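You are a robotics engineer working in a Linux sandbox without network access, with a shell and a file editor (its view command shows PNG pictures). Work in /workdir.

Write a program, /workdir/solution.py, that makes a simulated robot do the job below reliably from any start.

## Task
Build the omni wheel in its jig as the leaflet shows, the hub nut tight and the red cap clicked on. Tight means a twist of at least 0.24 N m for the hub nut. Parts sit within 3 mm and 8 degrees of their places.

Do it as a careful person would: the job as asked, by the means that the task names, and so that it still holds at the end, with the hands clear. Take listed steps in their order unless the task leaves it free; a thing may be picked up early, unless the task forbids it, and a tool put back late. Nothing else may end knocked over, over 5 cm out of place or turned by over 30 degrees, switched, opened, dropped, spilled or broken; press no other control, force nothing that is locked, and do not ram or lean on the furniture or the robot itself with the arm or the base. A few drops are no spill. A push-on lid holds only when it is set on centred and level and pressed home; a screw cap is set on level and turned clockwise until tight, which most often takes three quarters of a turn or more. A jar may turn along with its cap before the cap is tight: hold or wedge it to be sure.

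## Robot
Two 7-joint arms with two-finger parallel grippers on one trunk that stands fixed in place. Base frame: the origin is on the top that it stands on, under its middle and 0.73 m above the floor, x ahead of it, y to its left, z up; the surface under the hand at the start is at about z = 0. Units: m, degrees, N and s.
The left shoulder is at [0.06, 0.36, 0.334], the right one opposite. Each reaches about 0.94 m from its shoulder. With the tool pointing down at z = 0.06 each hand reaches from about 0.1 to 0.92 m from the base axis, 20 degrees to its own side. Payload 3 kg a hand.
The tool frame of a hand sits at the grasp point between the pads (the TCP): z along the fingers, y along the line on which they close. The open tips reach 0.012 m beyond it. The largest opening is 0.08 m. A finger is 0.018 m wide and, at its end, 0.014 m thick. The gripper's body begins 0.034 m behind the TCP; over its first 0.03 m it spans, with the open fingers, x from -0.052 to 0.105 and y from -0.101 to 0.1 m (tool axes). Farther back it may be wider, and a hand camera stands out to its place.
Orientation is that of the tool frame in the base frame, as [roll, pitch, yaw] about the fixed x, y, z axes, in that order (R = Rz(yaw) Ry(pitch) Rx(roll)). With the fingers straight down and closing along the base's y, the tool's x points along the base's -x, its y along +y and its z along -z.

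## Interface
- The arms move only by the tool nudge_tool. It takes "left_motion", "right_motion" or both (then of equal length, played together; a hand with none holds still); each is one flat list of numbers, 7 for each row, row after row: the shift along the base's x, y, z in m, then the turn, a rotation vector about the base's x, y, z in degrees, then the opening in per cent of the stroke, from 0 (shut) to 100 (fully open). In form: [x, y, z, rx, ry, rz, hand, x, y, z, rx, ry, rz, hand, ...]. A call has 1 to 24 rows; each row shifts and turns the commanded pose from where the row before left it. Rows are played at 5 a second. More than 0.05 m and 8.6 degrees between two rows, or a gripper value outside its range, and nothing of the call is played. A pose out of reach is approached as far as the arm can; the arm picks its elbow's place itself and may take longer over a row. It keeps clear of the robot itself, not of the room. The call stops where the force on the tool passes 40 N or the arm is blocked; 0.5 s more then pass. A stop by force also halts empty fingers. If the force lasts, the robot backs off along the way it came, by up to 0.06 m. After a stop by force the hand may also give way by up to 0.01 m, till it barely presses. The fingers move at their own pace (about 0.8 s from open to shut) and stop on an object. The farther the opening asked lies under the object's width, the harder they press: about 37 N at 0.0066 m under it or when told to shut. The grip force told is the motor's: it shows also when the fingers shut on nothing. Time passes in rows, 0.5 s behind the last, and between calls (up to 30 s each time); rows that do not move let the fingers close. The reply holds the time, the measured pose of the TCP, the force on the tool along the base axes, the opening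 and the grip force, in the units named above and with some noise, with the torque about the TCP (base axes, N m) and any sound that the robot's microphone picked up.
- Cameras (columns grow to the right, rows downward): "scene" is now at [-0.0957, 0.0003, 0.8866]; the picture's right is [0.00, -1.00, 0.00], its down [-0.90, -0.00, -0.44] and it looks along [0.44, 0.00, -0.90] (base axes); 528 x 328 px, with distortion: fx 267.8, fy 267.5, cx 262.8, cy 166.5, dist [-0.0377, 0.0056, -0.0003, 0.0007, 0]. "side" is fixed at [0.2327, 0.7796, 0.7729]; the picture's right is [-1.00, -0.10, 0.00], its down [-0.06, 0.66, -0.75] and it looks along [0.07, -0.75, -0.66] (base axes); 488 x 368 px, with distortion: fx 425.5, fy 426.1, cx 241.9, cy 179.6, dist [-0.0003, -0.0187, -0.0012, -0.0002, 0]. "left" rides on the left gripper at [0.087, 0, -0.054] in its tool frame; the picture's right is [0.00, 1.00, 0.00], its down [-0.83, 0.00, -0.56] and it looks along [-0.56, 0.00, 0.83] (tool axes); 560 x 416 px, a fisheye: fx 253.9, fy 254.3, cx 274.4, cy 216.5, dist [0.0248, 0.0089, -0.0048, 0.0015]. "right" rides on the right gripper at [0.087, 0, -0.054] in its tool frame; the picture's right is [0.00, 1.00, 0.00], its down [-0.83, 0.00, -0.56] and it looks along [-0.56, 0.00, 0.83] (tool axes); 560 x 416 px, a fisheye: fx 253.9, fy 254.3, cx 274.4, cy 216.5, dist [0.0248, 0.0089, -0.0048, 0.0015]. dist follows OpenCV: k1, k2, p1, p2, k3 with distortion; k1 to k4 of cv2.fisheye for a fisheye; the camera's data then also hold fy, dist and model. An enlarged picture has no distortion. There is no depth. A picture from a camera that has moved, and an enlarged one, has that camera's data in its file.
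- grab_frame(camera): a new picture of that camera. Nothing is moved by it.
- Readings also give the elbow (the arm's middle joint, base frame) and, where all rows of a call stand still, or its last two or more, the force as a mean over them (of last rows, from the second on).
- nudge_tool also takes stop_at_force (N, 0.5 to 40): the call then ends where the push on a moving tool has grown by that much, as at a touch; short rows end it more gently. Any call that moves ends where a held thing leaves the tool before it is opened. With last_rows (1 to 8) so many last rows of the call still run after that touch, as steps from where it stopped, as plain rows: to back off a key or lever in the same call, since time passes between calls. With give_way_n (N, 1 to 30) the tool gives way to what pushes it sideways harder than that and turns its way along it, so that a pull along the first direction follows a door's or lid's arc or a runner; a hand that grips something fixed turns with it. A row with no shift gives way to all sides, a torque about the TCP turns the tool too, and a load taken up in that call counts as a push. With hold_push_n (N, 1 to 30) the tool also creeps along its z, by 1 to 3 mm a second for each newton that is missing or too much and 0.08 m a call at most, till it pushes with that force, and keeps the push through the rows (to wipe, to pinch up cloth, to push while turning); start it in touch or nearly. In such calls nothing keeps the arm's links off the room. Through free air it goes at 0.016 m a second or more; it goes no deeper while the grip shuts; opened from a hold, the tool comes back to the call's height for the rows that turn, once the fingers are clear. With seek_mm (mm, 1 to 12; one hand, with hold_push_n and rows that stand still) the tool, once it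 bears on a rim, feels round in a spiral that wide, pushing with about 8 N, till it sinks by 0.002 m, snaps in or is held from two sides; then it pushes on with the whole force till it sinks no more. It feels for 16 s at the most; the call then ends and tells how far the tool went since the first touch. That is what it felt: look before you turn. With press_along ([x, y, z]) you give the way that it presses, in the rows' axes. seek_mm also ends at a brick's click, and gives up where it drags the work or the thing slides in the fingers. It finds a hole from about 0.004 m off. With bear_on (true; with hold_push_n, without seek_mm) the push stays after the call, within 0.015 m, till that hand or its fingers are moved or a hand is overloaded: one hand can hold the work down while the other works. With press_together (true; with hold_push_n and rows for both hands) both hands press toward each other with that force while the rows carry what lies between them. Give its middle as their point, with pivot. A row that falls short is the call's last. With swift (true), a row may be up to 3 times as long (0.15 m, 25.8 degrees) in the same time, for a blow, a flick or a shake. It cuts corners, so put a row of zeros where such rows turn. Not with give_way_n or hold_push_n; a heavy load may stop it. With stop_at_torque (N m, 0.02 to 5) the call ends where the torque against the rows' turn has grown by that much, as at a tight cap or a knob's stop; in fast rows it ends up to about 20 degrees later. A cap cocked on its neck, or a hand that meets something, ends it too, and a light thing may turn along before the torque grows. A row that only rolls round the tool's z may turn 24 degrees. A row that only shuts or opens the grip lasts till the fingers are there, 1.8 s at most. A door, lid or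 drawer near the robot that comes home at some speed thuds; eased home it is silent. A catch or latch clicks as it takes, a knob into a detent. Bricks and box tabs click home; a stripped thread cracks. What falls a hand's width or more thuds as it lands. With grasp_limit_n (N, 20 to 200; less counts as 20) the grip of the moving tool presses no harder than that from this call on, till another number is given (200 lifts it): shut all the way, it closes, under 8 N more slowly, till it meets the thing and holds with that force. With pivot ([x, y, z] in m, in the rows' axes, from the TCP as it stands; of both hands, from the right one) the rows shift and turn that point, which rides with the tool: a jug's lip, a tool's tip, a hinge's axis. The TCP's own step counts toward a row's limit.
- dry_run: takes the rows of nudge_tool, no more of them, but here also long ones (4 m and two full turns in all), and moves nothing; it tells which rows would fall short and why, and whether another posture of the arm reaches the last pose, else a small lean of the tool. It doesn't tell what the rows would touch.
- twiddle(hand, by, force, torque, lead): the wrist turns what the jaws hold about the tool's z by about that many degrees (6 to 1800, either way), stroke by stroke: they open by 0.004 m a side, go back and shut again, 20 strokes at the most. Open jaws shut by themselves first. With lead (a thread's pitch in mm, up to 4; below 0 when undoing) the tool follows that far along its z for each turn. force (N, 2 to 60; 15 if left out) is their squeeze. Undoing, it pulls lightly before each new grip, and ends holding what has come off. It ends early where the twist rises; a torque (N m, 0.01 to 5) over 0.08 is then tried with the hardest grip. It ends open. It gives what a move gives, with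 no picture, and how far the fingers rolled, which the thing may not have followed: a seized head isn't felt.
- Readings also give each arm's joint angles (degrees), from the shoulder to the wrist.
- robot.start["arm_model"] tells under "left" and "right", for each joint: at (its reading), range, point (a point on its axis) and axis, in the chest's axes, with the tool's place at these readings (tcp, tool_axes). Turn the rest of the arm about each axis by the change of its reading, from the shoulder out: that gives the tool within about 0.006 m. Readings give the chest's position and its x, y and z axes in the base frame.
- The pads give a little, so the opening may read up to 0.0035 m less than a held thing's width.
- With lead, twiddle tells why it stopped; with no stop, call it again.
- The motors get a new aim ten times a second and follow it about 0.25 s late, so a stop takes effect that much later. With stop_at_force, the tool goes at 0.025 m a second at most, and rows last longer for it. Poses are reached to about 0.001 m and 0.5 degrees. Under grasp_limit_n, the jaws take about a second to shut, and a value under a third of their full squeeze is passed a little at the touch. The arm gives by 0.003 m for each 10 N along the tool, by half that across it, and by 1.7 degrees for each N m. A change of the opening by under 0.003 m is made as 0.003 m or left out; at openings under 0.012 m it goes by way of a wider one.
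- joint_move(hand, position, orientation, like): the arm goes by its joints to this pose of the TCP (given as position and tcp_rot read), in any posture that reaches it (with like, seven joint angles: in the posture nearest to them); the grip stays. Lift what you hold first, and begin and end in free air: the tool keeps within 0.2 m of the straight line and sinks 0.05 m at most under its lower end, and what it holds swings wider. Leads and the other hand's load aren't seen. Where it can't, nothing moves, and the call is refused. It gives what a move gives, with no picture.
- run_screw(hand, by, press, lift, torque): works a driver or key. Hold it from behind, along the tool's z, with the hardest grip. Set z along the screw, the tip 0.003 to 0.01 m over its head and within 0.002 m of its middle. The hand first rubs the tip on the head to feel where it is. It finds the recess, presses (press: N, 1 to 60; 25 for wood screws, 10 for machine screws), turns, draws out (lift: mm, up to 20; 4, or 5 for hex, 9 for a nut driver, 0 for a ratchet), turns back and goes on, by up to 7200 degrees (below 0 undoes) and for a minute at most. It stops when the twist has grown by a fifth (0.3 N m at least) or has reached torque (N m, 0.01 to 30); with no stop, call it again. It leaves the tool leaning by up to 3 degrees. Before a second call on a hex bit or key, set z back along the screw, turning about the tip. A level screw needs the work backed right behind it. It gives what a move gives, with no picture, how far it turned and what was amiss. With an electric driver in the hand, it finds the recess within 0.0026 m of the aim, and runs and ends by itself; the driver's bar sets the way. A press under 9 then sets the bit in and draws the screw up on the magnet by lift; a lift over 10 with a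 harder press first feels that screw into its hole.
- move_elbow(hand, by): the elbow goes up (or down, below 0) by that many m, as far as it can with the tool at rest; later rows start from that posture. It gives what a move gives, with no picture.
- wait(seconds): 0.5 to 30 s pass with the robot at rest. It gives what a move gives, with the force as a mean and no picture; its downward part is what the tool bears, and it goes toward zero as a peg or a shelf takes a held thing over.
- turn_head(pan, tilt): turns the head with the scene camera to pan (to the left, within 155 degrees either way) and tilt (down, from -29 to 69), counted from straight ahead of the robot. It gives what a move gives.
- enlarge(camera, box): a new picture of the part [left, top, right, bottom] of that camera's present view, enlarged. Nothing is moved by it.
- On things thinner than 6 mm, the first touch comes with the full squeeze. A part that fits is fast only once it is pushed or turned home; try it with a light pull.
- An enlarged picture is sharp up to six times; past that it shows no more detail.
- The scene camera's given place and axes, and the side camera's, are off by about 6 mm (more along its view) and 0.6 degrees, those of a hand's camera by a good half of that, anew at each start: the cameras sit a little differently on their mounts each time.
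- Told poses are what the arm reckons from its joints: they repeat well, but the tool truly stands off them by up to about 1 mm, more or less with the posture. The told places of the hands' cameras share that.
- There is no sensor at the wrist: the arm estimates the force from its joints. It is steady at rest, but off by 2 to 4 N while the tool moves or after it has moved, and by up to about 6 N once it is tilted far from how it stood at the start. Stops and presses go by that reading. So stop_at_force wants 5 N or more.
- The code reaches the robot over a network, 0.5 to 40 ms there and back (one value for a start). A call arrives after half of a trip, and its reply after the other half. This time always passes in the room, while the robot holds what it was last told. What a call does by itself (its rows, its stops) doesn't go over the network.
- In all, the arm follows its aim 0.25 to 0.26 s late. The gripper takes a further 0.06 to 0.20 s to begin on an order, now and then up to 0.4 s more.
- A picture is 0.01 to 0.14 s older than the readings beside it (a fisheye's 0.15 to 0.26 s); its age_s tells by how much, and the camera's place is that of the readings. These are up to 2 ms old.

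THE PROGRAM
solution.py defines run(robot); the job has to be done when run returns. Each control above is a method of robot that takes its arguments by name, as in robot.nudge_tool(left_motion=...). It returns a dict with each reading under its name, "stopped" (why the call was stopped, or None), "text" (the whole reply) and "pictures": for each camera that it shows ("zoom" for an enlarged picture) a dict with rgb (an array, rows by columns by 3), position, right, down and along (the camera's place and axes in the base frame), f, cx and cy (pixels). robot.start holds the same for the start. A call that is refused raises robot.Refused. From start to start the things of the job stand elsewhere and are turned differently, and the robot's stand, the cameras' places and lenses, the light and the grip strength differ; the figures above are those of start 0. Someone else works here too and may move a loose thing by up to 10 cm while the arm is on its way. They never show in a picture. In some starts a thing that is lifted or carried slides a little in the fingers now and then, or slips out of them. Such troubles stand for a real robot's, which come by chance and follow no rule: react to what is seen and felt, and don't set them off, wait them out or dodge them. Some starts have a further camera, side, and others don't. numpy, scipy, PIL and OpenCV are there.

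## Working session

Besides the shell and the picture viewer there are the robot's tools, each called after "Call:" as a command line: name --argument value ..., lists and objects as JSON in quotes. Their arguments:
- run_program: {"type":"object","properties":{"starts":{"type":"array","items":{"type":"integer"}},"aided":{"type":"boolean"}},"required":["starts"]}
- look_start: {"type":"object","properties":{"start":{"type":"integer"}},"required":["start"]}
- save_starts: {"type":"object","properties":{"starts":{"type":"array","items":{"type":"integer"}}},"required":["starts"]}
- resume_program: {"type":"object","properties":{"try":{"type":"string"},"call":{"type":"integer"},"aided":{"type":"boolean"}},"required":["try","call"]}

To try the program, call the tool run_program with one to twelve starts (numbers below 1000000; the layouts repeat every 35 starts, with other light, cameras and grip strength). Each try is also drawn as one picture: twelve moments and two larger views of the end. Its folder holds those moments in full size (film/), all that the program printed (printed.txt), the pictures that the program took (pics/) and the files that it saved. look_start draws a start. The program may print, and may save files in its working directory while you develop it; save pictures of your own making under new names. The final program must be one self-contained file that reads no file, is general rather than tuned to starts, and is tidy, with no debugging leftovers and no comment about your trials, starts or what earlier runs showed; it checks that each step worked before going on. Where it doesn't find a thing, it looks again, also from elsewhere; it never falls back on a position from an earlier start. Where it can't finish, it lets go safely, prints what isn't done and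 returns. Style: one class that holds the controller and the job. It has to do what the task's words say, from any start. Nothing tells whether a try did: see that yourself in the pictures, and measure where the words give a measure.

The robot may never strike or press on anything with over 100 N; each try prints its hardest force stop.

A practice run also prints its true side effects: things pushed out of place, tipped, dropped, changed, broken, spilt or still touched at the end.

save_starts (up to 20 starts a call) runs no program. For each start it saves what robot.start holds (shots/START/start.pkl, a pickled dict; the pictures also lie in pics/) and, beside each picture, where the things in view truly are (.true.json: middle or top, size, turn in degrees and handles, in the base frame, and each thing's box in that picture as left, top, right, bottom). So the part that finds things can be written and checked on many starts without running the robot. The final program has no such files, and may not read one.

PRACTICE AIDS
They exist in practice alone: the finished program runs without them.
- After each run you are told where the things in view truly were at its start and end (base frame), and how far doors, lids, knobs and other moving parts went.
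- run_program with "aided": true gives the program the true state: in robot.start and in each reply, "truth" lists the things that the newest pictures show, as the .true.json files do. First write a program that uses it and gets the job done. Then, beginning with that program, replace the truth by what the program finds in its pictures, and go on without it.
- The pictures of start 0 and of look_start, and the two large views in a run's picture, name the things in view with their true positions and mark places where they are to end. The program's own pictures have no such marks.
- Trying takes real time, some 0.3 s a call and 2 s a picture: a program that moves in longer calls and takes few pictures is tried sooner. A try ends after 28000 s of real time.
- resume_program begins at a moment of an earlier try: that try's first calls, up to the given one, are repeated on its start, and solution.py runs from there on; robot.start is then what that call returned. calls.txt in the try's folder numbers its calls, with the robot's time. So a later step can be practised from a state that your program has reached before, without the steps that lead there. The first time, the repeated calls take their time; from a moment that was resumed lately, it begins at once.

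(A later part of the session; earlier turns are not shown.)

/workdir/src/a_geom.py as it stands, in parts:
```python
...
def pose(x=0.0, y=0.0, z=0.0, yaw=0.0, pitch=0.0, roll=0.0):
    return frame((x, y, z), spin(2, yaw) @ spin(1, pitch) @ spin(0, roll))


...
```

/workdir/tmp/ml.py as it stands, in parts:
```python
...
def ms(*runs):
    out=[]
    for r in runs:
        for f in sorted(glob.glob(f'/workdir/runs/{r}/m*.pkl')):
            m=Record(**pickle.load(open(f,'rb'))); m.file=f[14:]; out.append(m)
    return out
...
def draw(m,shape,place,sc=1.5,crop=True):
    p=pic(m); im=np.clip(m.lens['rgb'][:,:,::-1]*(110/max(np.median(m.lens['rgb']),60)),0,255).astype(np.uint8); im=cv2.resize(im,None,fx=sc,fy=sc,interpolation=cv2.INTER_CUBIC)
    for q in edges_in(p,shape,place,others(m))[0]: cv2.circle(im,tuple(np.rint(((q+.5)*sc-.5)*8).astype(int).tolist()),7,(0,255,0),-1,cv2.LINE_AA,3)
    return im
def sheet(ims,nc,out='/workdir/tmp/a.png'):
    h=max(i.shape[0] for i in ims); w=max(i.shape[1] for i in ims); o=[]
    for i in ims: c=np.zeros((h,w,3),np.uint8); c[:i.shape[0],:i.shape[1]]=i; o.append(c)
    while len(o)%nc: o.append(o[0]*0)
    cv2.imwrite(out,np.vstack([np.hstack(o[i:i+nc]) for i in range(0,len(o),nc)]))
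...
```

Call:
run_program --starts '[285,289,290,298]'

```text
start 285: the program ran to its end; ended at 466 s after 336 calls; force stops 0; side effects: none; picture: runs/038_start285/film.png
truly, at the start (base frame, m): wheel hub middle [0.449, 0.018, 0.046], turned -12.0 degrees; roller carrier middle [0.138, 0.113, 0.008], turned 28.0 degrees; wheel roller middle [0.133, -0.009, 0.02], turned -87.0 degrees; wheel roller middle [0.135, -0.061, 0.02], turned -87.0 degrees; wheel roller middle [0.138, -0.113, 0.02], turned -87.0 degrees; wheel roller middle [0.14, -0.165, 0.02], turned -87.0 degrees; carrier cover middle [0.416, 0.156, 0.01], turned 166.0 degrees; roller carrier middle [0.27, 0.312, 0.008], turned 12.0 degrees; wheel roller middle [0.209, -0.006, 0.02], turned -87.0 degrees; wheel roller middle [0.211, -0.057, 0.02], turned -87.0 degrees; wheel roller middle [0.213, -0.109, 0.02], turned -87.0 degrees; wheel roller middle [0.216, -0.161, 0.02], turned -87.0 degrees; carrier cover middle [0.486, 0.39, 0.01], turned 108.0 degrees; hub nut middle [0.437, -0.315, 0.011], turned 115.0 degrees; hub cap middle [0.35, -0.244, 0.007], turned 115.0 degrees; wheel leaflet middle [0.62, 0.074, 0.133], turned -85.0 degrees
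truly, at the end (base frame, m): wheel hub middle [0.33, -0.001, 0.054], turned 0.0 degrees; roller carrier middle [0.138, 0.113, 0.008], turned 28.0 degrees; wheel roller middle [0.133, -0.009, 0.02], turned -87.0 degrees; wheel roller middle [0.135, -0.061, 0.02], turned -87.0 degrees; wheel roller middle [0.138, -0.113, 0.02], turned -87.0 degrees; wheel roller middle [0.14, -0.165, 0.02], turned -87.0 degrees; carrier cover middle [0.416, 0.156, 0.01], turned 166.0 degrees; roller carrier middle [0.27, 0.312, 0.008], turned 12.0 degrees; wheel roller middle [0.209, -0.006, 0.02], turned -87.0 degrees; wheel roller middle [0.211, -0.057, 0.02], turned -87.0 degrees; wheel roller middle [0.213, -0.109, 0.02], turned -87.0 degrees; wheel roller middle [0.216, -0.161, 0.02], turned -87.0 degrees; carrier cover middle [0.486, 0.39, 0.01], turned 108.0 degrees; hub nut middle [0.441, -0.28, 0.011], turned 151.0 degrees; hub cap middle [0.34, -0.18, 0.007], turned 118.0 degrees
truly, parts that move: second right window handle turns from 0 (shut) to 90 (open) degrees: 0 at the start, 0 to 0 on the way, 0 at the end; second left window handle turns from 0 (shut) to 90 (open) degrees: 0 at the start, 0 to 0 on the way, 0 at the end
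solution.py:1567: UserWarning: Gimbal lock detected. Setting third angle to zero since it is not possible to uniquely determine all angles.
  if ways and part.pose is None: self.log("set down", part.name, cheapest(ways).place, cheapest(ways).joints, cheapest(ways).cost)  #DBG
The wheel is built; the nut bore a twist of 0.00 N m.

start 289: the program ran to its end; ended at 430 s after 246 calls; force stops 0; side effects: none; picture: runs/038_start289/film.png
truly, at the start (base frame, m): wheel hub middle [0.432, -0.216, 0.046], turned -108.0 degrees; roller carrier middle [0.139, 0.152, 0.008], turned 139.0 degrees; wheel roller middle [0.16, -0.043, 0.02], turned -100.0 degrees; wheel roller middle [0.151, -0.094, 0.02], turned -100.0 degrees; wheel roller middle [0.143, -0.145, 0.02], turned -100.0 degrees; wheel roller middle [0.134, -0.197, 0.02], turned -100.0 degrees; carrier cover middle [0.364, 0.259, 0.01], turned 146.0 degrees; roller carrier middle [0.222, 0.496, 0.008], turned 135.0 degrees; wheel roller middle [0.235, -0.056, 0.02], turned -100.0 degrees; wheel roller middle [0.226, -0.107, 0.02], turned -100.0 degrees; wheel roller middle [0.218, -0.158, 0.02], turned -100.0 degrees; wheel roller middle [0.209, -0.209, 0.02], turned -100.0 degrees; carrier cover middle [0.381, 0.41, 0.01], turned -162.0 degrees; hub nut middle [0.358, -0.22, 0.011], turned 29.0 degrees; hub cap middle [0.352, -0.041, 0.007], turned -112.0 degrees; wheel leaflet middle [0.607, 0.085, 0.133], turned -93.0 degrees
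truly, at the end (base frame, m): wheel hub middle [0.33, 0.1, 0.054], turned -90.0 degrees; roller carrier middle [0.139, 0.152, 0.008], turned 139.0 degrees; wheel roller middle [0.16, -0.043, 0.02], turned -100.0 degrees; wheel roller middle [0.151, -0.094, 0.02], turned -100.0 degrees; wheel roller middle [0.143, -0.145, 0.02], turned -100.0 degrees; wheel roller middle [0.134, -0.197, 0.02], turned -100.0 degrees; carrier cover middle [0.364, 0.259, 0.01], turned 146.0 degrees; roller carrier middle [0.222, 0.496, 0.008], turned 135.0 degrees; wheel roller middle [0.235, -0.056, 0.02], turned -100.0 degrees; wheel roller middle [0.226, -0.107, 0.02], turned -100.0 degrees; wheel roller middle [0.218, -0.158, 0.02], turned -100.0 degrees; wheel roller middle [0.209, -0.209, 0.02], turned -100.0 degrees; carrier cover middle [0.381, 0.41, 0.01], turned -162.0 degrees; hub nut middle [0.365, -0.196, 0.018], turned 81.0 degrees; hub cap middle [0.352, -0.041, 0.007], turned -112.0 degrees
solution.py:1567: UserWarning: Gimbal lock detected. Setting third angle to zero since it is not possible to uniquely determine all angles.
  if ways and part.pose is None: self.log("set down", part.name, cheapest(ways).place, cheapest(ways).joints, cheapest(ways).cost)  #DBG
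Setback: no hand reaches the nut.
Setback: no hand reaches the nut.
Setback: no hand reaches the nut.
Setback: no hand reaches the nut.
Not done: nut, nut, cap.

start 290: the program ran to its end; ended at 500 s after 321 calls; force stops 0; side effects: none; picture: runs/038_start290/film.png
truly, at the start (base frame, m): wheel hub middle [0.429, 0.003, 0.046], turned 73.0 degrees; roller carrier middle [0.168, 0.178, 0.008], turned 60.0 degrees; wheel roller middle [0.252, -0.165, 0.02], turned -111.0 degrees; wheel roller middle [0.233, -0.213, 0.02], turned -111.0 degrees; wheel roller middle [0.215, -0.262, 0.02], turned -111.0 degrees; wheel roller middle [0.196, -0.31, 0.02], turned -111.0 degrees; carrier cover middle [0.342, 0.163, 0.01], turned -1.0 degrees; roller carrier middle [0.255, 0.388, 0.008], turned 76.0 degrees; wheel roller middle [0.323, -0.192, 0.02], turned -111.0 degrees; wheel roller middle [0.304, -0.241, 0.02], turned -111.0 degrees; wheel roller middle [0.285, -0.289, 0.02], turned -111.0 degrees; wheel roller middle [0.267, -0.338, 0.02], turned -111.0 degrees; carrier cover middle [0.46, 0.327, 0.01], turned -95.0 degrees; hub nut middle [0.183, 0.042, 0.011], turned 175.0 degrees; hub cap middle [0.398, -0.181, 0.007], turned 33.0 degrees; wheel leaflet middle [0.611, -0.108, 0.133], turned -97.0 degrees
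truly, at the end (base frame, m): wheel hub middle [0.33, 0.0, 0.054], turned 90.0 degrees; roller carrier middle [0.168, 0.178, 0.008], turned 60.0 degrees; wheel roller middle [0.252, -0.165, 0.02], turned -111.0 degrees; wheel roller middle [0.233, -0.213, 0.02], turned -111.0 degrees; wheel roller middle [0.215, -0.262, 0.02], turned -111.0 degrees; wheel roller middle [0.196, -0.31, 0.02], turned -111.0 degrees; carrier cover middle [0.342, 0.163, 0.01], turned -1.0 degrees; roller carrier middle [0.255, 0.388, 0.008], turned 76.0 degrees; wheel roller middle [0.323, -0.192, 0.02], turned -111.0 degrees; wheel roller middle [0.304, -0.241, 0.02], turned -111.0 degrees; wheel roller middle [0.285, -0.289, 0.02], turned -111.0 degrees; wheel roller middle [0.267, -0.338, 0.02], turned -111.0 degrees; carrier cover middle [0.46, 0.327, 0.01], turned -95.0 degrees; hub nut middle [0.34, 0.301, 0.011], turned -166.0 degrees; hub cap middle [0.399, -0.14, 0.007], turned 33.0 degrees
solution.py:1567: UserWarning: Gimbal lock detected. Setting third angle to zero since it is not possible to uniquely determine all angles.
  if ways and part.pose is None: self.log("set down", part.name, cheapest(ways).place, cheapest(ways).joints, cheapest(ways).cost)  #DBG
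The wheel is built; the nut bore a twist of 0.00 N m.

start 298: the program ran to its end; ended at 525 s after 342 calls; force stops 0; side effects: none; picture: runs/038_start298/film.png
truly, at the start (base frame, m): wheel hub middle [0.429, -0.162, 0.046], turned -55.0 degrees; roller carrier middle [0.181, 0.043, 0.008], turned -100.0 degrees; wheel roller middle [0.261, -0.114, 0.02], turned -92.0 degrees; wheel roller middle [0.259, -0.166, 0.02], turned -92.0 degrees; wheel roller middle [0.258, -0.218, 0.02], turned -92.0 degrees; wheel roller middle [0.256, -0.27, 0.02], turned -92.0 degrees; carrier cover middle [0.316, 0.246, 0.01], turned -42.0 degrees; roller carrier middle [0.24, 0.402, 0.008], turned -152.0 degrees; wheel roller middle [0.337, -0.117, 0.02], turned -92.0 degrees; wheel roller middle [0.335, -0.169, 0.02], turned -92.0 degrees; wheel roller middle [0.334, -0.221, 0.02], turned -92.0 degrees; wheel roller middle [0.332, -0.273, 0.02], turned -92.0 degrees; carrier cover middle [0.491, 0.221, 0.01], turned 12.0 degrees; hub nut middle [0.356, 0.103, 0.011], turned -177.0 degrees; hub cap middle [0.326, -0.386, 0.007], turned 26.0 degrees; wheel leaflet middle [0.611, -0.095, 0.133], turned -97.0 degrees
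truly, at the end (base frame, m): wheel hub middle [0.33, 0.0, 0.054], turned 0.0 degrees; roller carrier middle [0.181, 0.043, 0.008], turned -100.0 degrees; wheel roller middle [0.261, -0.114, 0.02], turned -92.0 degrees; wheel roller middle [0.259, -0.166, 0.02], turned -92.0 degrees; wheel roller middle [0.258, -0.218, 0.02], turned -92.0 degrees; wheel roller middle [0.256, -0.27, 0.02], turned -92.0 degrees; carrier cover middle [0.316, 0.246, 0.01], turned -42.0 degrees; roller carrier middle [0.24, 0.402, 0.008], turned -152.0 degrees; wheel roller middle [0.337, -0.117, 0.02], turned -92.0 degrees; wheel roller middle [0.335, -0.169, 0.02], turned -92.0 degrees; wheel roller middle [0.334, -0.221, 0.02], turned -92.0 degrees; wheel roller middle [0.332, -0.273, 0.02], turned -92.0 degrees; carrier cover middle [0.491, 0.221, 0.01], turned 12.0 degrees; hub nut middle [0.4, 0.319, 0.011], turned 135.0 degrees; hub cap middle [0.4, -0.261, 0.007], turned 70.0 degrees
solution.py:1567: UserWarning: Gimbal lock detected. Setting third angle to zero since it is not possible to uniquely determine all angles.
  if ways and part.pose is None: self.log("set down", part.name, cheapest(ways).place, cheapest(ways).joints, cheapest(ways).cost)  #DBG
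The wheel is built; the nut bore a twist of 0.00 N m.
```

```bash
cd /workdir; for s in 285 289; do echo == $s; sed -n '/STEP hub/,$p' runs/038_start$s/log.txt | grep -v "via\|refused\|Trace\|File\|^  *self\|^  *[a-z^~]" | sed -n '12,200p' | cut -c1-150 | grep -v "stopped: touch"; done
```

```text
== 285
  97.0      stopped: stopped in row 4 (right hand): touch
  97.0    peck 1 height 7.32 err [0.1 0.5] [-0.8 -0.3 0.8]
  98.0    see hub (330.2 -0.0 15.5 | -0.0 0.2 0.0) off [0.1 -0.7 0.3 0 0.3 0] score 0.76 cover 1.00
 101.1      stopped: stopped in row 5 (right hand): touch
 101.1    peck 2 height 7.33 err [-0.9 0.2] [0.5 -2.3 0.5]
 102.1    see hub (329.6 -0.1 15.0 | -0.1 -0.1 0.6) off [0.5 -0.5 -0.2 -0 -0.1 -0.3] score 0.79 cover 0.89
 105.7      stopped: stopped in row 6 (right hand): touch
 105.7    peck 3 height 0.17 err [-0.6 -0.5] [-0.7 -1.5 1.2]
 108.9    see hub (329.8 -0.5 7.4 | 0.1 0.3 -0.2) off [-0.2 -0.7 -0.5 0 0.3 -0.3] score 0.68 cover 0.92
 108.9 pick nut right (442.2 -315.8 22.3 | 180.0 -60.0 -179.6) [0.4 34.9 4.3 113.7 1.9 91.3 4] 4.25
 117.0    see nut (436.8 -315.2 0.0 | -0.0 0.0 0.4) off [-0.4 0.6 0 -0 0 0] score 0.81 cover 1.00
 121.7    see nut (436.9 -315.5 -0.0 | 0.0 0.0 0.4) off [0.1 -0.3 -0 0 0 -0] score 0.84 cover 1.00
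 123.1    gap 34.80 22.00
 125.8      stopped: (441.8 -315.5 82.6 | -179.8 -59.9 -179.9) stopped in row 3 (right hand): the held thing left the tool; the commanded pose is now 
 125.8 LOST nut (441.8 -315.5 82.6 | -179.8 -59.9 -179.9)
 125.8 pick nut right (441.8 -315.2 22.3 | -180.0 -60.0 -179.6) [0.5 34.9 4.3 113.8 2 91.3 4] 3.78
 129.3    see nut (432.0 -330.1 -5.6 | 7.8 8.0 0.9) off [-4.9 -14.9 -5.6 7.8 8 0] score 0.17 cover 1.00
 129.3       rests -37/0.17/up1.0 -18/0.26/up-0.8 -22/0.15/up-1.0 -23/0.20/up0.0 -24/0.21/up-0.8 -24/0.20/up-0.0
 135.6       hits nut 0.66(435 -346 0 up1.0) 0.50(434 -344 163 up-0.8) 0.47(437 -345 180 up-1.0)
 135.6 pick nut right (439.7 -346.0 22.3 | -180.0 -60.0 180.0) [0.8 34.3 0.6 114.6 1 91 1] 4.09
 143.0    see nut (435.5 -345.2 0.5 | 0.2 -0.4 -0.0) off [0.9 0.7 0.5 0.2 -0.4 0] score 0.76 cover 1.00
 143.0       rests 42/0.76/up1.0 48/0.82/up1.0 -15/0.28/up-0.8 -15/0.28/up-0.8 -16/0.27/up-0.0 -16/0.26/up0.0
 149.7    see nut (435.4 -345.6 0.2 | 0.1 0.2 0.0) off [-0 -0.3 0.2 0.1 0.2 0] score 0.82 cover 1.00
 151.4    gap 34.80 22.50
 153.8 set down nut (409.9 -262.9 17.7 | -15.9 90.0 0.0) [15.6 16.5 0 137.2 -0.2 56.3 -180.1] 8.63
 165.1    see nut (410.5 -262.8 78.2 | 0.5 -89.9 -164.8) off [1 0.2 1 0.2 -0.1 -0] score 0.98 cover 1.00
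 170.4      stopped: stopped in row 12 (right hand): touch
 172.6 TEST tipped nut 1 (409.9 -262.9 17.7 | -90.0 -89.9 -74.1)
 172.6 pick nut left (413.5 -261.8 17.7 | 180.0 -30.0 15.9) [68.4 47.8 -3.6 87.5 -38.3 47.1 -71] 7.53
 187.0    see nut (410.2 -265.0 17.7 | -67.4 -89.9 -96.8) off [0.1 2.1 -0.3 -0.1 0 0] score 0.73 cover 1.00
 187.0       rests 51/0.73/up0.0 50/0.72/up0.0 49/0.71/up0.0 -5/0.37/up-0.0 -6/0.36/up-0.0 -9/0.32/up-0.0
 193.4    see nut (410.1 -264.3 17.8 | 0.0 -89.9 -164.2) off [0.1 -0.6 0.1 0 0.1 -0] score 0.79 cover 1.00
 195.5    gap 35.20 22.30
 198.0 set down nut (441.9 -266.0 21.0 | 180.0 37.0 -72.7) [48.7 45.3 10.3 99.7 -1.3 13.5 -17] 16.46
 204.2    see nut (441.5 -267.1 81.1 | 179.9 -36.8 107.2) off [-0 -1 -0.6 -0.1 0 0] score 0.79 cover 0.92
 210.0      stopped: stopped in row 13 (left hand): touch
 212.2 TEST tipped nut 2 (441.9 -266.0 21.0 | -179.9 -37.0 107.1)
 212.2 pick nut left (444.0 -258.0 14.0 | 180.0 0.0 105.0) [58.1 50.4 -0 80.7 0 48.8 -16.9] 0.58
 217.0    see nut (441.6 -271.4 -2.1 | -17.8 -2.5 0.4) off [-2.4 -13.5 -2.1 -17.8 -2.6 0] score 0.30 cover 1.00
 217.0       rests -17/0.30/up1.0 42/0.66/up-0.8 42/0.66/up-0.8 -9/0.32/up-0.8 -11/0.31/up-1.0 -12/0.30/up-0.8
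 217.0 pick nut left (442.0 -263.5 18.3 | 180.0 23.0 108.1) [49.6 45.2 9.3 99.7 -0 13.4 -17] 15.25
 231.2    see nut (442.5 -265.2 22.3 | -145.0 8.9 6.4) off [-0.2 -1 -0.5 -1.1 -0.2 0] score 0.75 cover 1.00
 231.2       rests 38/0.75/up-0.8 33/0.70/up-0.8 27/0.65/up-0.8 -9/0.33/up-0.8 -10/0.32/up0.0 -13/0.29/up0.0
 237.6    see nut (442.8 -266.4 21.6 | -179.6 -36.0 108.1) off [-1.4 -0.1 -0.1 -0.1 0.1 0] score 0.80 cover 1.00
 239.4    gap 35.20 22.30
 242.8    see nut (441.8 -265.8 81.5 | -179.8 -35.7 108.3) off [-0.8 -0.5 -0.4 -0.2 -0.5 0] score 0.79 cover 0.94
 242.8 set down nut (409.6 -281.3 17.7 | -6.9 90.0 0.0) [72.4 49.1 -8.8 86.8 -34.8 41.2 -80] 8.71
 257.2    see nut (410.7 -281.0 77.3 | -178.3 -89.2 4.9) off [0.6 0.3 0.3 -0 -0.3 -0] score 0.75 cover 0.99
 262.8      stopped: stopped in row 13 (left hand): touch
 264.8 pick nut right (431.7 -278.6 22.7 | 180.0 30.0 6.9) [5 15.9 6.2 138.3 0.7 55.8 -176] 14.71
 282.0    see nut (410.4 -286.8 17.8 | -79.2 -89.9 -94.0) off [0.2 5.6 0.2 -0.1 0 -0] score 0.87 cover 1.00
 282.0       rests 77/0.87/up0.0 77/0.88/up-0.0 77/0.88/up-0.0 8/0.47/up0.0 0/0.40/up-0.8 -6/0.35/up-0.8
 288.3    see nut (410.3 -286.7 18.2 | -0.0 -90.0 -173.3) off [0.3 -0.1 -0.1 -0.2 0 -0] score 0.97 cover 1.00
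 289.7    gap 34.00 22.40
 293.1    see nut (411.0 -286.3 77.8 | 142.7 -89.9 44.5) off [-0.4 -0.1 0.5 0.2 -0.3 0] score 0.96 cover 0.97
 293.1 set down nut (440.0 -280.0 0.0 | 0.0 0.0 0.0) [14.9 36 -2.1 111.5 -0.9 92.5 -2] 0.23
 301.5    see nut (439.3 -279.9 59.9 | 0.4 -0.4 15.3) off [0.3 -0.1 -0.5 0.1 -0.1 -0] score 0.85 cover 0.95
 306.8      stopped: stopped in row 13 (right hand): touch
 308.9 pick nut right (440.0 -280.0 14.0 | -180.0 0.0 -164.5) [11.9 8.6 -0 157.6 0 13.8 -3.6] 0.79
 315.3    see nut (440.2 -280.2 -0.0 | -0.0 -0.0 15.5) off [0.1 -0.2 -0 -0 -0 0] score 0.85 cover 1.00
 320.1    see nut (440.0 -280.1 -0.1 | -0.0 -0.0 15.5) off [-0.2 0.2 -0 0 -0 -0] score 0.78 cover 1.00
 321.8    gap 34.40 21.80
 325.2    see nut (439.9 -280.0 59.8 | 0.0 -0.1 15.7) off [-0.1 -0 0.2 0 -0.1 0] score 0.84 cover 0.96
 325.2 set down nut (440.0 -280.0 0.0 | 0.0 0.0 0.0) [11.9 8.6 0 157.6 -0 13.8 -3.1] 0.06
 328.7    see nut (439.9 -280.0 60.1 | 0.1 -0.0 15.2) off [0 0.1 -0.2 -0 0.1 -0] score 0.87 cover 0.97
 334.0      stopped: stopped in row 13 (right hand): touch
 336.2 TEST final grip nut True
 336.2 pick cap right (354.3 -243.8 22.3 | -180.0 -60.0 -164.6) [12.6 27.3 6.5 128.6 1.2 84.2 4] 4.05
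 342.7    see cap (349.8 -244.6 0.0 | 0.0 0.0 0.4) off [0.3 0.5 0 0 0 0] score 0.48 cover 1.00
 346.8      stopped: stopped in row 4 (right hand): touch
 347.9 pick cap right (354.1 -242.1 22.3 | 180.0 -60.0 -149.6) [24 27.1 0.8 128.6 -5.1 84.3 -2] 3.87
 351.2    see cap (349.7 -244.6 0.1 | 0.0 0.0 0.4) off [-0 0 0.1 0 -0 -0] score 0.47 cover 1.00
 355.9    see cap (349.5 -243.8 0.2 | 0.0 -0.0 30.4) off [0.2 0.9 0.1 -0 -0 0] score 0.41 cover 1.00
 358.4    gap 24.40 21.40
 360.8 set down cap (313.4 -182.5 13.0 | -20.8 90.0 0.0) [21.6 10.9 9.7 148 4.6 50.8 -173] 8.95
 370.7    see cap (317.1 -181.2 72.7 | 6.3 -88.4 -165.6) off [-0.6 0.2 3.7 0 1.6 0] score 0.91 cover 0.96
 376.3      stopped: stopped in row 13 (right hand): touch
 378.4 TEST tipped cap 1 (313.4 -182.5 13.0 | 90.0 -89.9 110.8)
 378.4 TEST cannot tip
 378.4 pick cap left (319.9 -175.7 15.0 | 180.0 0.0 120.0) [64.1 30.9 -0 116.9 0 32.2 4.1] 1.32
 393.5    see cap (312.3 -186.2 -3.4 | -13.2 -8.7 1.0) off [-7.7 -10.5 -3.4 -13.1 -8.7 -0] score 0.24 cover 1.00
 393.5       rests -15/0.24/up1.0 80/0.94/up0.0 78/0.92/up0.0 42/0.82/up-0.0 0/0.40/up0.0 -15/0.25/up0.0
 393.5 pick cap right (329.9 -178.6 17.6 | 180.0 30.0 21.3) [19.3 10.4 11.9 149 3.8 50.4 -173] 11.13
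 408.0    see cap (309.5 -185.5 13.1 | -90.3 -0.0 -68.8) off [-1 -0.5 0.8 -0.3 0.1 -0] score 0.74 cover 1.00
 408.0       rests 33/0.74/up-0.0 32/0.73/up-0.0 31/0.72/up-0.0 6/0.44/up0.0 6/0.44/up0.0 -10/0.30/up0.0
 413.4    see cap (312.5 -184.5 13.2 | 166.0 -90.0 35.2) off [0.2 0.1 3.1 0 0.3 -0] score 0.94 cover 1.00
 415.2    gap 24.40 21.60
 418.7    see cap (312.9 -184.4 73.3 | 6.4 -89.2 -165.1) off [0.1 0 0.4 -0 0.7 0] score 0.90 cover 0.96
 418.7 set down cap (340.0 -180.0 0.0 | 0.0 0.0 0.0) [23.2 29.8 8.5 123.9 -1.6 86.6 4] 0.56
 427.5    see cap (340.2 -179.4 59.7 | 0.2 -1.1 30.2) off [0.7 0.1 -0.7 -0 -1.8 0] score 0.93 cover 0.92
 432.4      stopped: stopped in row 10 (right hand): touch
 434.4 pick cap right (340.0 -180.0 15.0 | -180.0 0.0 -149.7) [23.6 2.7 8.5 167.4 -2.3 10 4] 1.10
 441.7    see cap (340.1 -180.4 0.0 | 0.0 0.0 30.3) off [-0.1 -0.4 0 0 0 0] score 0.80 cover 1.00
 446.4    see cap (340.6 -180.3 0.2 | 0.0 0.0 30.3) off [0.5 -0.2 0.2 0 0 0] score 0.82 cover 1.00
 447.9    gap 25.20 21.40
 451.4    see cap (340.4 -180.4 60.2 | -0.1 0.2 30.2) off [0.2 -0.2 0.5 0 0.3 -0] score 0.88 cover 0.93
 451.4 set down cap (340.0 -180.0 0.0 | 0.0 0.0 0.0) [25.4 2.7 6.8 167.4 -1.8 10 4] 0.56
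 454.9    see cap (340.4 -180.4 60.2 | -0.1 0.2 30.3) off [0.2 -0.1 0.2 -0 0 0] score 0.88 cover 0.93
 460.1      stopped: stopped in row 12 (right hand): touch
 462.3 TEST final grip cap True
== 289
 122.9    see nut (358.3 -219.2 0.0 | -0.0 0.0 0.4) off [0.5 1.4 0 -0 0 0] score 0.80 cover 1.00
 127.6    see nut (358.2 -219.1 0.2 | -0.0 0.0 45.4) off [-0 0.1 0.2 -0 -0 0] score 0.84 cover 1.00
 129.1    gap 33.90 44.00
 131.5 set down nut (330.7 -204.9 17.7 | -27.7 90.0 0.0) [29.3 10.5 0 147.1 1.1 52.4 -179.2] 8.64
 141.4    see nut (330.7 -204.9 76.9 | -0.3 -89.7 -152.2) off [-0.8 -0.2 0.3 -0.3 0.1 0] score 0.80 cover 0.95
 146.8      stopped: stopped in row 13 (right hand): touch
 148.8 TEST tipped nut 1 (330.7 -204.9 17.7 | -90.0 -89.9 -62.3)
 148.8 pick nut left (334.1 -203.1 17.7 | 180.0 -30.0 27.7) [70.2 37.6 -0 104.1 -40 50.4 -52.9] 7.49
 162.8    see nut (332.6 -208.2 19.0 | -89.4 -89.9 -62.6) off [1.4 3.8 0.2 0.3 0 -0] score 0.63 cover 1.00
 162.8       rests 37/0.63/up0.0 30/0.59/up0.0 -11/0.33/up-0.0 -12/0.31/up-0.8 -14/0.27/up0.0 -15/0.28/up-0.8
 169.2    see nut (332.5 -208.2 18.8 | 179.7 -90.0 28.2) off [-0.2 -0 -0.1 0 -0 -0] score 0.74 cover 1.00
 170.9    gap 34.70 44.20
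 173.3 set down nut (360.8 -266.3 21.0 | 180.0 37.0 -82.3) [50.8 40.8 13.5 109.1 0.1 9.5 -23] 16.44
 179.5    see nut (361.3 -266.9 80.8 | -180.0 -36.7 97.6) off [-0.5 0.7 0.1 -0.1 -0.1 0] score 0.74 cover 0.98
 185.0      stopped: stopped in row 13 (left hand): touch
 187.0 TEST tipped nut 2 (360.8 -266.3 21.0 | -179.9 -37.0 97.5)
 187.0 pick nut right (360.5 -263.9 17.8 | -180.0 -37.0 97.7) [2.3 3.7 4.4 162.1 70.9 39.2 22.8] 10.85
 196.7    see nut (358.9 -267.4 21.3 | 176.9 -37.1 97.5) off [-0.4 -2.1 -0.8 -3.2 0.1 -0] score 0.62 cover 1.00
 196.7       rests 28/0.62/up-0.8 32/0.65/up-0.8 30/0.64/up-0.8 2/0.42/up-0.8 -12/0.32/up0.0 -13/0.30/up-0.8
 203.2    see nut (359.0 -267.1 21.5 | 177.9 -36.3 97.7) off [0.3 0.1 -0.1 0.3 -0.6 0] score 0.78 cover 1.00
 205.1    gap 34.70 43.30
 207.5 set down nut (400.0 -200.0 21.0 | 180.0 0.0 -43.2) [25.2 6.6 -0 160 0 13.4 23.4] 24.33
 241.7    see nut (399.7 -199.7 81.1 | 179.8 0.4 -178.3) off [0.1 -0.5 0 0 -0.3 -0] score 0.70 cover 0.97
 246.9      stopped: stopped in row 12 (right hand): touch
 249.3 TEST tipped nut 3 (400.0 -200.0 21.0 | -180.0 0.0 -178.4)
 249.3 pick nut right (402.4 -195.4 14.0 | 180.0 0.0 180.0) [25.7 7.7 -0 159.1 0 13.2 25.7] 0.37
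 253.0    see nut (402.1 -200.2 6.4 | 0.8 -5.0 -0.0) off [-0.3 -4.8 6.4 0.8 -5 -0] score 0.36 cover 1.00
 253.0       rests -7/0.36/up1.0 23/0.58/up-1.0 -9/0.30/up-0.8 -10/0.31/up0.0 -13/0.29/up-0.8 -14/0.28/up-0.8
 253.0 pick nut right (400.7 -200.5 16.8 | 180.0 -0.0 180.0) [25.1 6.7 -0 159.9 0 13.4 25.1] 20.07
 283.1    see nut (399.9 -200.3 22.0 | 179.8 0.4 0.0) off [-0.8 -0.1 -1.2 -0.2 -0.4 -0] score 0.71 cover 1.00
 283.1       rests 39/0.71/up-1.0 31/0.65/up-1.0 -4/0.36/up-0.8 -8/0.34/up-0.8 -8/0.30/up-0.8 -9/0.34/up0.0
 289.4    see nut (400.1 -200.3 21.4 | 179.8 0.2 180.0) off [-0.2 0.1 0.7 -0.4 -0.6 0] score 0.69 cover 1.00
 291.3    gap 34.70 44.20
 294.7    see nut (399.2 -200.1 82.1 | 179.9 -0.6 -179.9) off [0.5 0 -0.3 -0.4 0.1 -0] score 0.64 cover 0.96
 294.7 set down nut (354.1 -222.2 21.0 | -180.0 37.0 -159.9) [-76 34.1 77.5 167.3 -153 34.2 -59] 16.55
 329.3    see nut (354.5 -222.2 81.3 | 180.0 -37.0 19.9) off [-0.1 -0.2 0.2 0.2 -0.2 -0] score 0.71 cover 0.90
 334.4      stopped: stopped in row 12 (right hand): touch
 336.4 pick nut right (356.2 -221.4 17.9 | 180.0 23.0 20.1) [11.7 7.3 12.3 153.4 0.1 42.4 -176] 20.02
 359.5    see nut (353.8 -221.8 20.2 | 179.5 -36.8 19.9) off [-0.6 -0.5 0.5 -0.7 -0.2 -0] score 0.72 cover 1.00
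 359.5       rests 34/0.72/up-0.8 32/0.70/up-0.8 32/0.70/up-0.8 -10/0.31/up-0.8 -12/0.32/up-0.0 -13/0.28/up0.0
 365.5    see nut (354.1 -221.6 21.0 | 179.3 -36.6 20.1) off [0.7 0 -0.4 -0.1 -0.2 0] score 0.79 cover 1.00
 366.8    gap 34.70 44.40
 370.2    see nut (354.3 -221.6 80.9 | 179.9 -36.4 19.9) off [0.8 0.3 0.1 0.5 -0.3 -0] score 0.73 cover 0.93
 370.2 set down nut (349.7 -218.2 17.7 | 10.0 90.0 0.0) [18.1 2.5 5.3 162.6 -122.8 19.4 -26] 8.49
 391.3    see nut (349.2 -218.2 78.8 | 146.4 -89.6 23.9) off [0.1 -0.3 0.1 -0.2 0.3 0] score 0.80 cover 0.93
 396.5      stopped: stopped in row 12 (right hand): touch
 399.2 pick nut left (371.6 -222.1 22.7 | 180.0 30.0 -10.0) [38.5 53.4 24.2 78.5 2.4 72 -134] 19.07
 414.8    see nut (335.7 -203.1 20.3 | 4.3 -78.6 173.3) off [2.6 -12.4 -16.4 7.6 11.4 0] score 0.27 cover 1.00
 414.8       rests -21/0.27/up0.2 -20/0.27/up-0.0 -22/0.22/up-0.8 -25/0.20/up-0.8 -26/0.20/up-0.8 -27/0.19/up-0.0
 419.7       hits nut 0.47(358 -203 -72 up-0.8) 0.46(372 -203 4 up-0.0) 0.44(210 -242 137 up0.0)
 429.5       hits rack 0.70(183 -126 80 up1.0) 0.50(174 -178 80 up1.0) 0.49(192 -75 80 up1.0)
 429.5       hits blue cover 0.82(364 259 56 up1.0) 0.62(139 152 49 up1.0)
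 429.5       hits yellow cover 0.82(381 410 18 up1.0)
 429.5       hits blue carrier 0.72(138 151 49 up1.0)
 429.5       hits yellow carrier
 429.5       hits cap 0.76(352 -42 0 up1.0) 0.50(345 -42 0 up1.0)
 429.5       hits nut 0.67(7 50 104 up-0.0) 0.65(355 -196 164 up-0.8) 0.64(-8 28 -113 up-0.0)
RuntimeError: no hand reaches the nut

 429.5 STEP nut
RuntimeError: no hand reaches the nut

 429.5 STEP nut
RuntimeError: no hand reaches the nut

 429.5 STEP nut
RuntimeError: no hand reaches the nut
```

```bash
cd /workdir && for s in 290 298; do echo == $s; sed -n '/STEP hub/,$p' runs/038_start$s/log.txt | grep "pick\|TEST\|rests\|hits\|LOST\|set down" | cut -c1-140; done; cd runs/038_start289; ls v*rest* plan*; python3 - <<'E'
import cv2,glob,numpy as np
a=cv2.imread('plan_419.jpg'); fs=sorted(glob.glob('v*rest*'))[-1:]+sorted(glob.glob('../038_start285/v*rest*'))[-1:]+sorted(glob.glob('../038_start29*/v*_cap*'))[4:6]
ims=[a]+[cv2.imread(f) for f in fs]
ims=[cv2.resize(i,None,fx=400/i.shape[0],fy=400/i.shape[0]) for i in ims]
cv2.imwrite('/workdir/tmp/a.png',np.hstack(ims))
E
```

```text
== 290
  75.9 pick hub right (428.2 3.5 66.0 | 180.0 0.0 165.6) [44.6 14.7 -0 134.1 0 31.2 59] 0.73
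 120.1 pick nut left (186.1 38.0 22.3 | 180.0 -60.0 119.9) [54.2 30.8 11.4 122.6 0.5 86.9 7] 4.19
 140.0 set down nut (373.6 -111.7 17.7 | 52.6 90.0 0.0) [52.5 43.7 3.9 89.1 -1 77.2 -176] 8.64
 160.2 TEST tipped nut 1 (373.6 -111.7 17.7 | -90.0 -89.9 -142.6)
 160.2 pick nut left (375.9 -114.7 17.7 | 180.0 -30.0 -52.6) [63.3 29.3 -6.6 138.2 -1.2 -17.2 -173] 6.70
 166.5       rests 43/0.68/up0.0 45/0.69/up-0.0 45/0.69/up0.0 -1/0.39/up0.0 -9/0.32/up0.0 -9/0.33/up-0.8
 176.8 set down nut (333.8 281.0 21.0 | 180.0 37.0 170.7) [15.2 2.5 0.1 160.6 3.6 39.9 -177.3] 16.60
 192.8 TEST tipped nut 2 (333.8 281.0 21.0 | 179.8 -37.0 -9.0)
 192.8 pick nut right (336.1 280.6 17.8 | 180.0 -37.0 -9.3) [73.4 45.8 -0.2 91.6 -50.8 50.1 -61.1] 10.79
 206.4       rests 30/0.64/up-0.8 31/0.64/up-0.8 24/0.59/up-0.8 -8/0.33/up-1.0 -9/0.32/up0.0 -11/0.31/up-0.8
 217.2 set down nut (460.0 220.0 21.0 | 180.0 0.0 71.0) [55.4 46 -0 88.4 0 45.5 -60.6] 24.23
 258.7 TEST tipped nut 3 (460.0 220.0 21.0 | 180.0 0.0 -63.9)
 258.7 pick nut right (458.8 217.3 14.0 | 180.0 0.0 -60.0) [55.4 45.9 -0 89.3 0 44.9 -64.6] 0.42
 262.3       rests 1/0.41/up1.0 27/0.61/up-1.0 -9/0.34/up0.0 -10/0.28/up-0.8 -12/0.29/up-0.8 -13/0.32/up-0.0
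 262.3 pick nut right (460.9 220.3 17.1 | -180.0 -0.0 -60.0) [55.4 46.1 -0 88.2 0 45.7 -64.6] 20.08
 288.1       rests 39/0.71/up-1.0 33/0.67/up-1.0 -6/0.34/up-0.8 -11/0.32/up-0.0 -11/0.30/up-0.8 -14/0.28/up-0.8
 300.0 set down nut (433.9 201.6 21.0 | 180.0 37.0 165.0) [67.5 41.7 -6.3 99.8 -51.2 42.7 -62] 16.52
 330.4 pick nut right (436.1 201.0 17.9 | 180.0 23.0 -15.0) [35.1 48.4 20.5 87.6 6.8 56 -119] 19.69
 343.1       rests 32/0.70/up-0.8 17/0.56/up-0.8 17/0.56/up-0.8 -10/0.32/up-0.0 -14/0.28/up-0.0 -15/0.27/up-0.0
 355.1 set down nut (331.9 306.6 17.7 | 39.2 90.0 0.0) [74 57.2 -0 67.8 -29.2 70.4 -53.1] 8.72
 374.6 pick nut right (349.1 292.6 22.7 | 180.0 30.0 -39.2) [32.2 53.5 35.3 90.9 3.6 39.3 -89] 19.00
 381.0       rests 55/0.74/up0.0 48/0.70/up0.0 48/0.70/up0.0 9/0.47/up0.0 9/0.47/up0.0 -11/0.30/up-0.0
 392.0 set down nut (340.0 300.0 0.0 | 0.0 0.0 0.0) [33.1 61.8 30.5 77.7 37.5 61.8 58] 0.68
 407.0 pick nut right (340.0 300.0 14.0 | -180.0 0.0 -165.0) [67 48.5 0 84.4 -0 47.2 52] 1.00
 422.9 set down nut (340.0 300.0 0.0 | 0.0 0.0 0.0) [67 48.5 -0 84.4 0 47.2 52] 0.15
 433.7 TEST final grip nut True
 433.7 pick cap right (398.6 -175.6 22.3 | -180.0 -60.0 -105.1) [50.6 30.6 -8.3 123.1 -24.7 81.6 -17] 4.65
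 448.8       hits rack 0.70(260 -251 69 up1.0) 0.53(241 -299 69 up1.0) 0.51(278 -202 69 up1.0)
 448.8       hits blue cover 0.82(341 162 -1 up1.0) 0.58(169 178 60 up1.0)
 448.8       hits yellow cover 0.81(458 325 85 up1.0) 0.54(256 388 76 up1.0)
 448.8       hits blue carrier 0.71(168 177 60 up1.0)
 448.8       hits yellow carrier 0.67(254 386 76 up1.0)
 448.8       hits cap 0.76(397 -181 0 up1.0)
 448.8       hits nut 0.69(339 299 -0 up1.0) 0.42(64 297 -0 up1.0) 0.40(53 -276 0 up1.0)
 448.8 pick cap right (398.5 -175.7 22.3 | -180.0 -60.0 -105.0) [42.4 30.3 -0 122.8 -28.1 83.3 -14.2] 4.59
 465.8       rests 4/0.46/up1.0 10/0.49/up-1.0 1/0.42/up1.0 -14/0.21/up0.0 -15/0.20/up-0.0 -15/0.20/up-0.0
 465.8 TEST cannot tip
 465.8 pick cap right (390.3 -188.2 15.0 | -180.0 0.0 -150.0) [27.5 6.7 0 160.5 -0 12.8 -2.5] 1.03
 474.3       rests 44/0.85/up1.0 43/0.84/up1.0 -6/0.36/up-1.0 -9/0.34/up0.0 -11/0.30/up-0.0 -12/0.26/up0.0
 485.3 set down cap (400.0 -140.0 0.0 | 0.0 0.0 0.0) [32.9 10 0 154.7 -0 15.3 2.9] 0.51
 496.5 TEST final grip cap True
== 298
  84.2 pick hub right (429.2 -161.7 66.0 | 180.0 0.0 -143.8) [28.2 2.2 -0 152.9 0 24.9 -7.9] 1.27
 120.8 pick nut right (358.6 106.4 22.3 | -180.0 -60.0 -135.5) [47.2 63.4 10.9 60.8 1.8 115.4 13] 4.43
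 137.8 set down nut (370.4 164.3 17.7 | 24.4 90.0 0.0) [37.2 37.3 15.1 106 26.4 49.4 -125] 8.78
 154.3 TEST tipped nut 1 (370.4 164.3 17.7 | 90.0 -89.8 65.6)
 154.3 pick nut right (373.9 162.8 17.7 | 180.0 -30.0 -24.4) [64.7 34.2 -0.1 110.8 -45.5 44.3 -55.2] 7.31
 159.2       rests 43/0.68/up-0.0 44/0.68/up-0.0 42/0.67/up-0.0 -7/0.35/up0.0 -11/0.31/up-0.0 -12/0.30/up-0.8
 170.2 set down nut (377.2 345.7 21.0 | 180.0 37.0 115.9) [45 56.3 23.9 80.3 -0.2 33.6 -59] 16.58
 184.6 TEST tipped nut 2 (377.2 345.7 21.0 | -179.9 -37.0 -64.4)
 184.6 pick nut right (376.9 344.7 14.0 | 180.0 0.0 -60.0) [65.8 60.7 0 61.6 -0 57.7 -54.2] 0.73
 189.0       rests -16/0.30/up0.9 50/0.72/up-0.8 50/0.71/up-0.8 -10/0.32/up-0.8 -12/0.32/up0.0 -13/0.31/up-0.0
 189.0 pick nut left (378.9 342.0 15.9 | 180.0 -53.0 115.6) [20.4 18 -0.1 144.1 -37.2 66.6 -13.5] 15.06
 220.4       rests 33/0.67/up-0.8 29/0.63/up-0.8 23/0.58/up-0.8 -0/0.40/up-0.8 -5/0.36/up-0.8 -6/0.33/up-1.0
 233.2 set down nut (329.5 339.7 17.7 | -1.7 90.0 0.0) [-25.2 16.6 37.2 148.2 150.9 -20.8 -140] 8.65
 269.7 pick nut left (351.8 340.4 22.7 | 180.0 30.0 1.7) [-16 6 18.2 154.8 0.4 49.4 -176] 14.80
 279.4       rests 81/0.90/up0.0 80/0.89/up0.0 32/0.60/up-0.0 16/0.53/up0.0 1/0.40/up0.0 -4/0.37/up-0.8
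 290.6 set down nut (380.0 340.0 0.0 | 0.0 0.0 0.0) [-6.1 28.4 8.2 126.5 -1 85.3 4] 0.84
 308.7 pick nut right (380.0 340.0 14.0 | -180.0 0.0 -120.3) [65.4 59.9 0 63.1 -0 57 5.7] 1.16
 332.3 set down nut (400.0 320.0 0.0 | 0.0 0.0 0.0) [63.4 57.4 0 67.7 -0 54.9 3.4] 0.15
 343.9 TEST final grip nut True
 343.9 pick cap right (331.5 -386.3 22.3 | 180.0 -60.0 179.5) [-0.6 22.7 -2.8 137.2 -1.9 80.1 -2] 4.19
 359.1 pick cap right (331.8 -387.4 22.4 | 180.0 -60.0 164.5) [-5.7 22.6 -3.5 137.3 6.4 80.2 1] 3.87
 367.5 pick cap right (330.7 -388.4 22.8 | 180.0 -60.0 149.5) [-15.2 21.6 0 139.2 13.5 78.6 5.1] 3.97
 379.1 set down cap (333.1 -361.3 13.0 | -10.7 90.0 0.0) [2.4 6.8 -0 154.4 -5.5 48.7 -183.6] 8.99
 401.3 TEST tipped cap 1 (333.1 -361.3 13.0 | 90.0 -89.8 100.7)
 401.3 TEST cannot tip
 401.3 pick cap left (340.8 -361.5 15.0 | 180.0 0.0 105.0) [68.7 61.1 0 60.8 -0 58.1 -6.3] 1.31
 416.9       rests -13/0.27/up1.0 32/0.83/up-0.0 29/0.80/up0.0 29/0.79/up0.0 28/0.78/up-0.0 -19/0.20/up1.0
 416.9 pick cap right (350.7 -354.9 18.0 | 180.0 30.0 11.7) [3 6.3 -0 155.2 -5.8 48.4 -183.7] 11.08
 436.1       rests 29/0.70/up0.0 29/0.70/up0.0 29/0.70/up0.0 -1/0.39/up0.0 -3/0.38/up0.0 -8/0.32/up1.0
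 447.5 set down cap (360.0 -360.0 0.0 | 0.0 0.0 0.0) [-6.4 25.6 0.8 131.6 8 82.6 4] 0.73
 464.5 pick cap left (360.0 -360.0 15.0 | -180.0 0.0 105.3) [67.4 62.9 -0 57.4 0 59.7 -7.3] 1.30
 489.7 set down cap (400.0 -260.0 0.0 | 0.0 0.0 0.0) [61.3 46.7 -0 87.6 0 45.8 31.3] 0.46
 517.9 TEST final grip cap True
plan_419.jpg
plan_429.jpg
plan_7.jpg
plan_83.jpg
v018_162_rest.jpg
v022_196_rest.jpg
v026_253_rest.jpg
v028_283_rest.jpg
v033_359_rest.jpg
v038_414_rest.jpg
```

View /workdir/tmp/a.png

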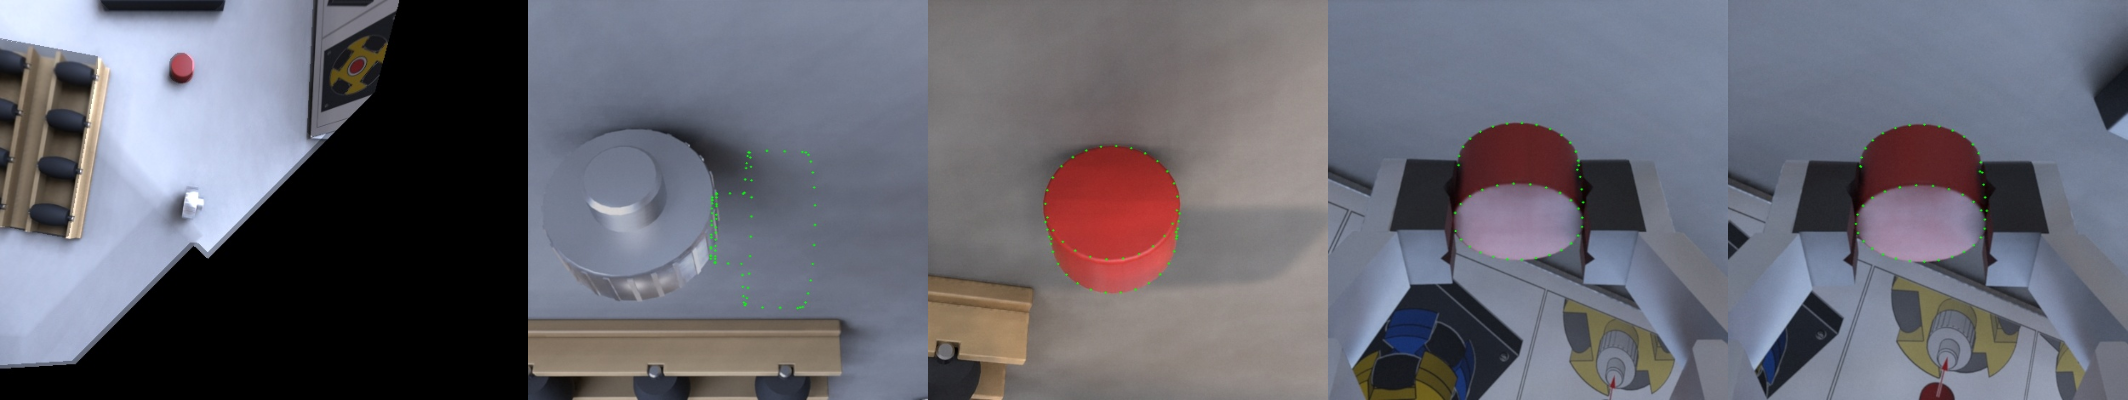

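```bash
cd /workdir && cat > tmp/c2.py <<'E'
exec(open('tmp/ml.py').read())
M=[m for m in ms('038_*') if m.name=='cap' and m.score<.55 and m.pose[2,2]>.99]
print([(m.file,round(m.score,2)) for m in M])
sheet([cv2.resize(draw(m,TH['cap'].shape,m.pose),(450,450)) for m in M[:4]],4)
E
python3 tmp/c2.py
```

```text
[('038_start285/m045.pkl', np.float64(0.48)), ('038_start285/m046.pkl', np.float64(0.47)), ('038_start285/m047.pkl', np.float64(0.41)), ('038_start290/m051.pkl', np.float64(0.45)), ('038_start290/m052.pkl', np.float64(0.46)), ('038_start298/m038.pkl', np.float64(0.5)), ('038_start298/m039.pkl', np.float64(0.5))]
```

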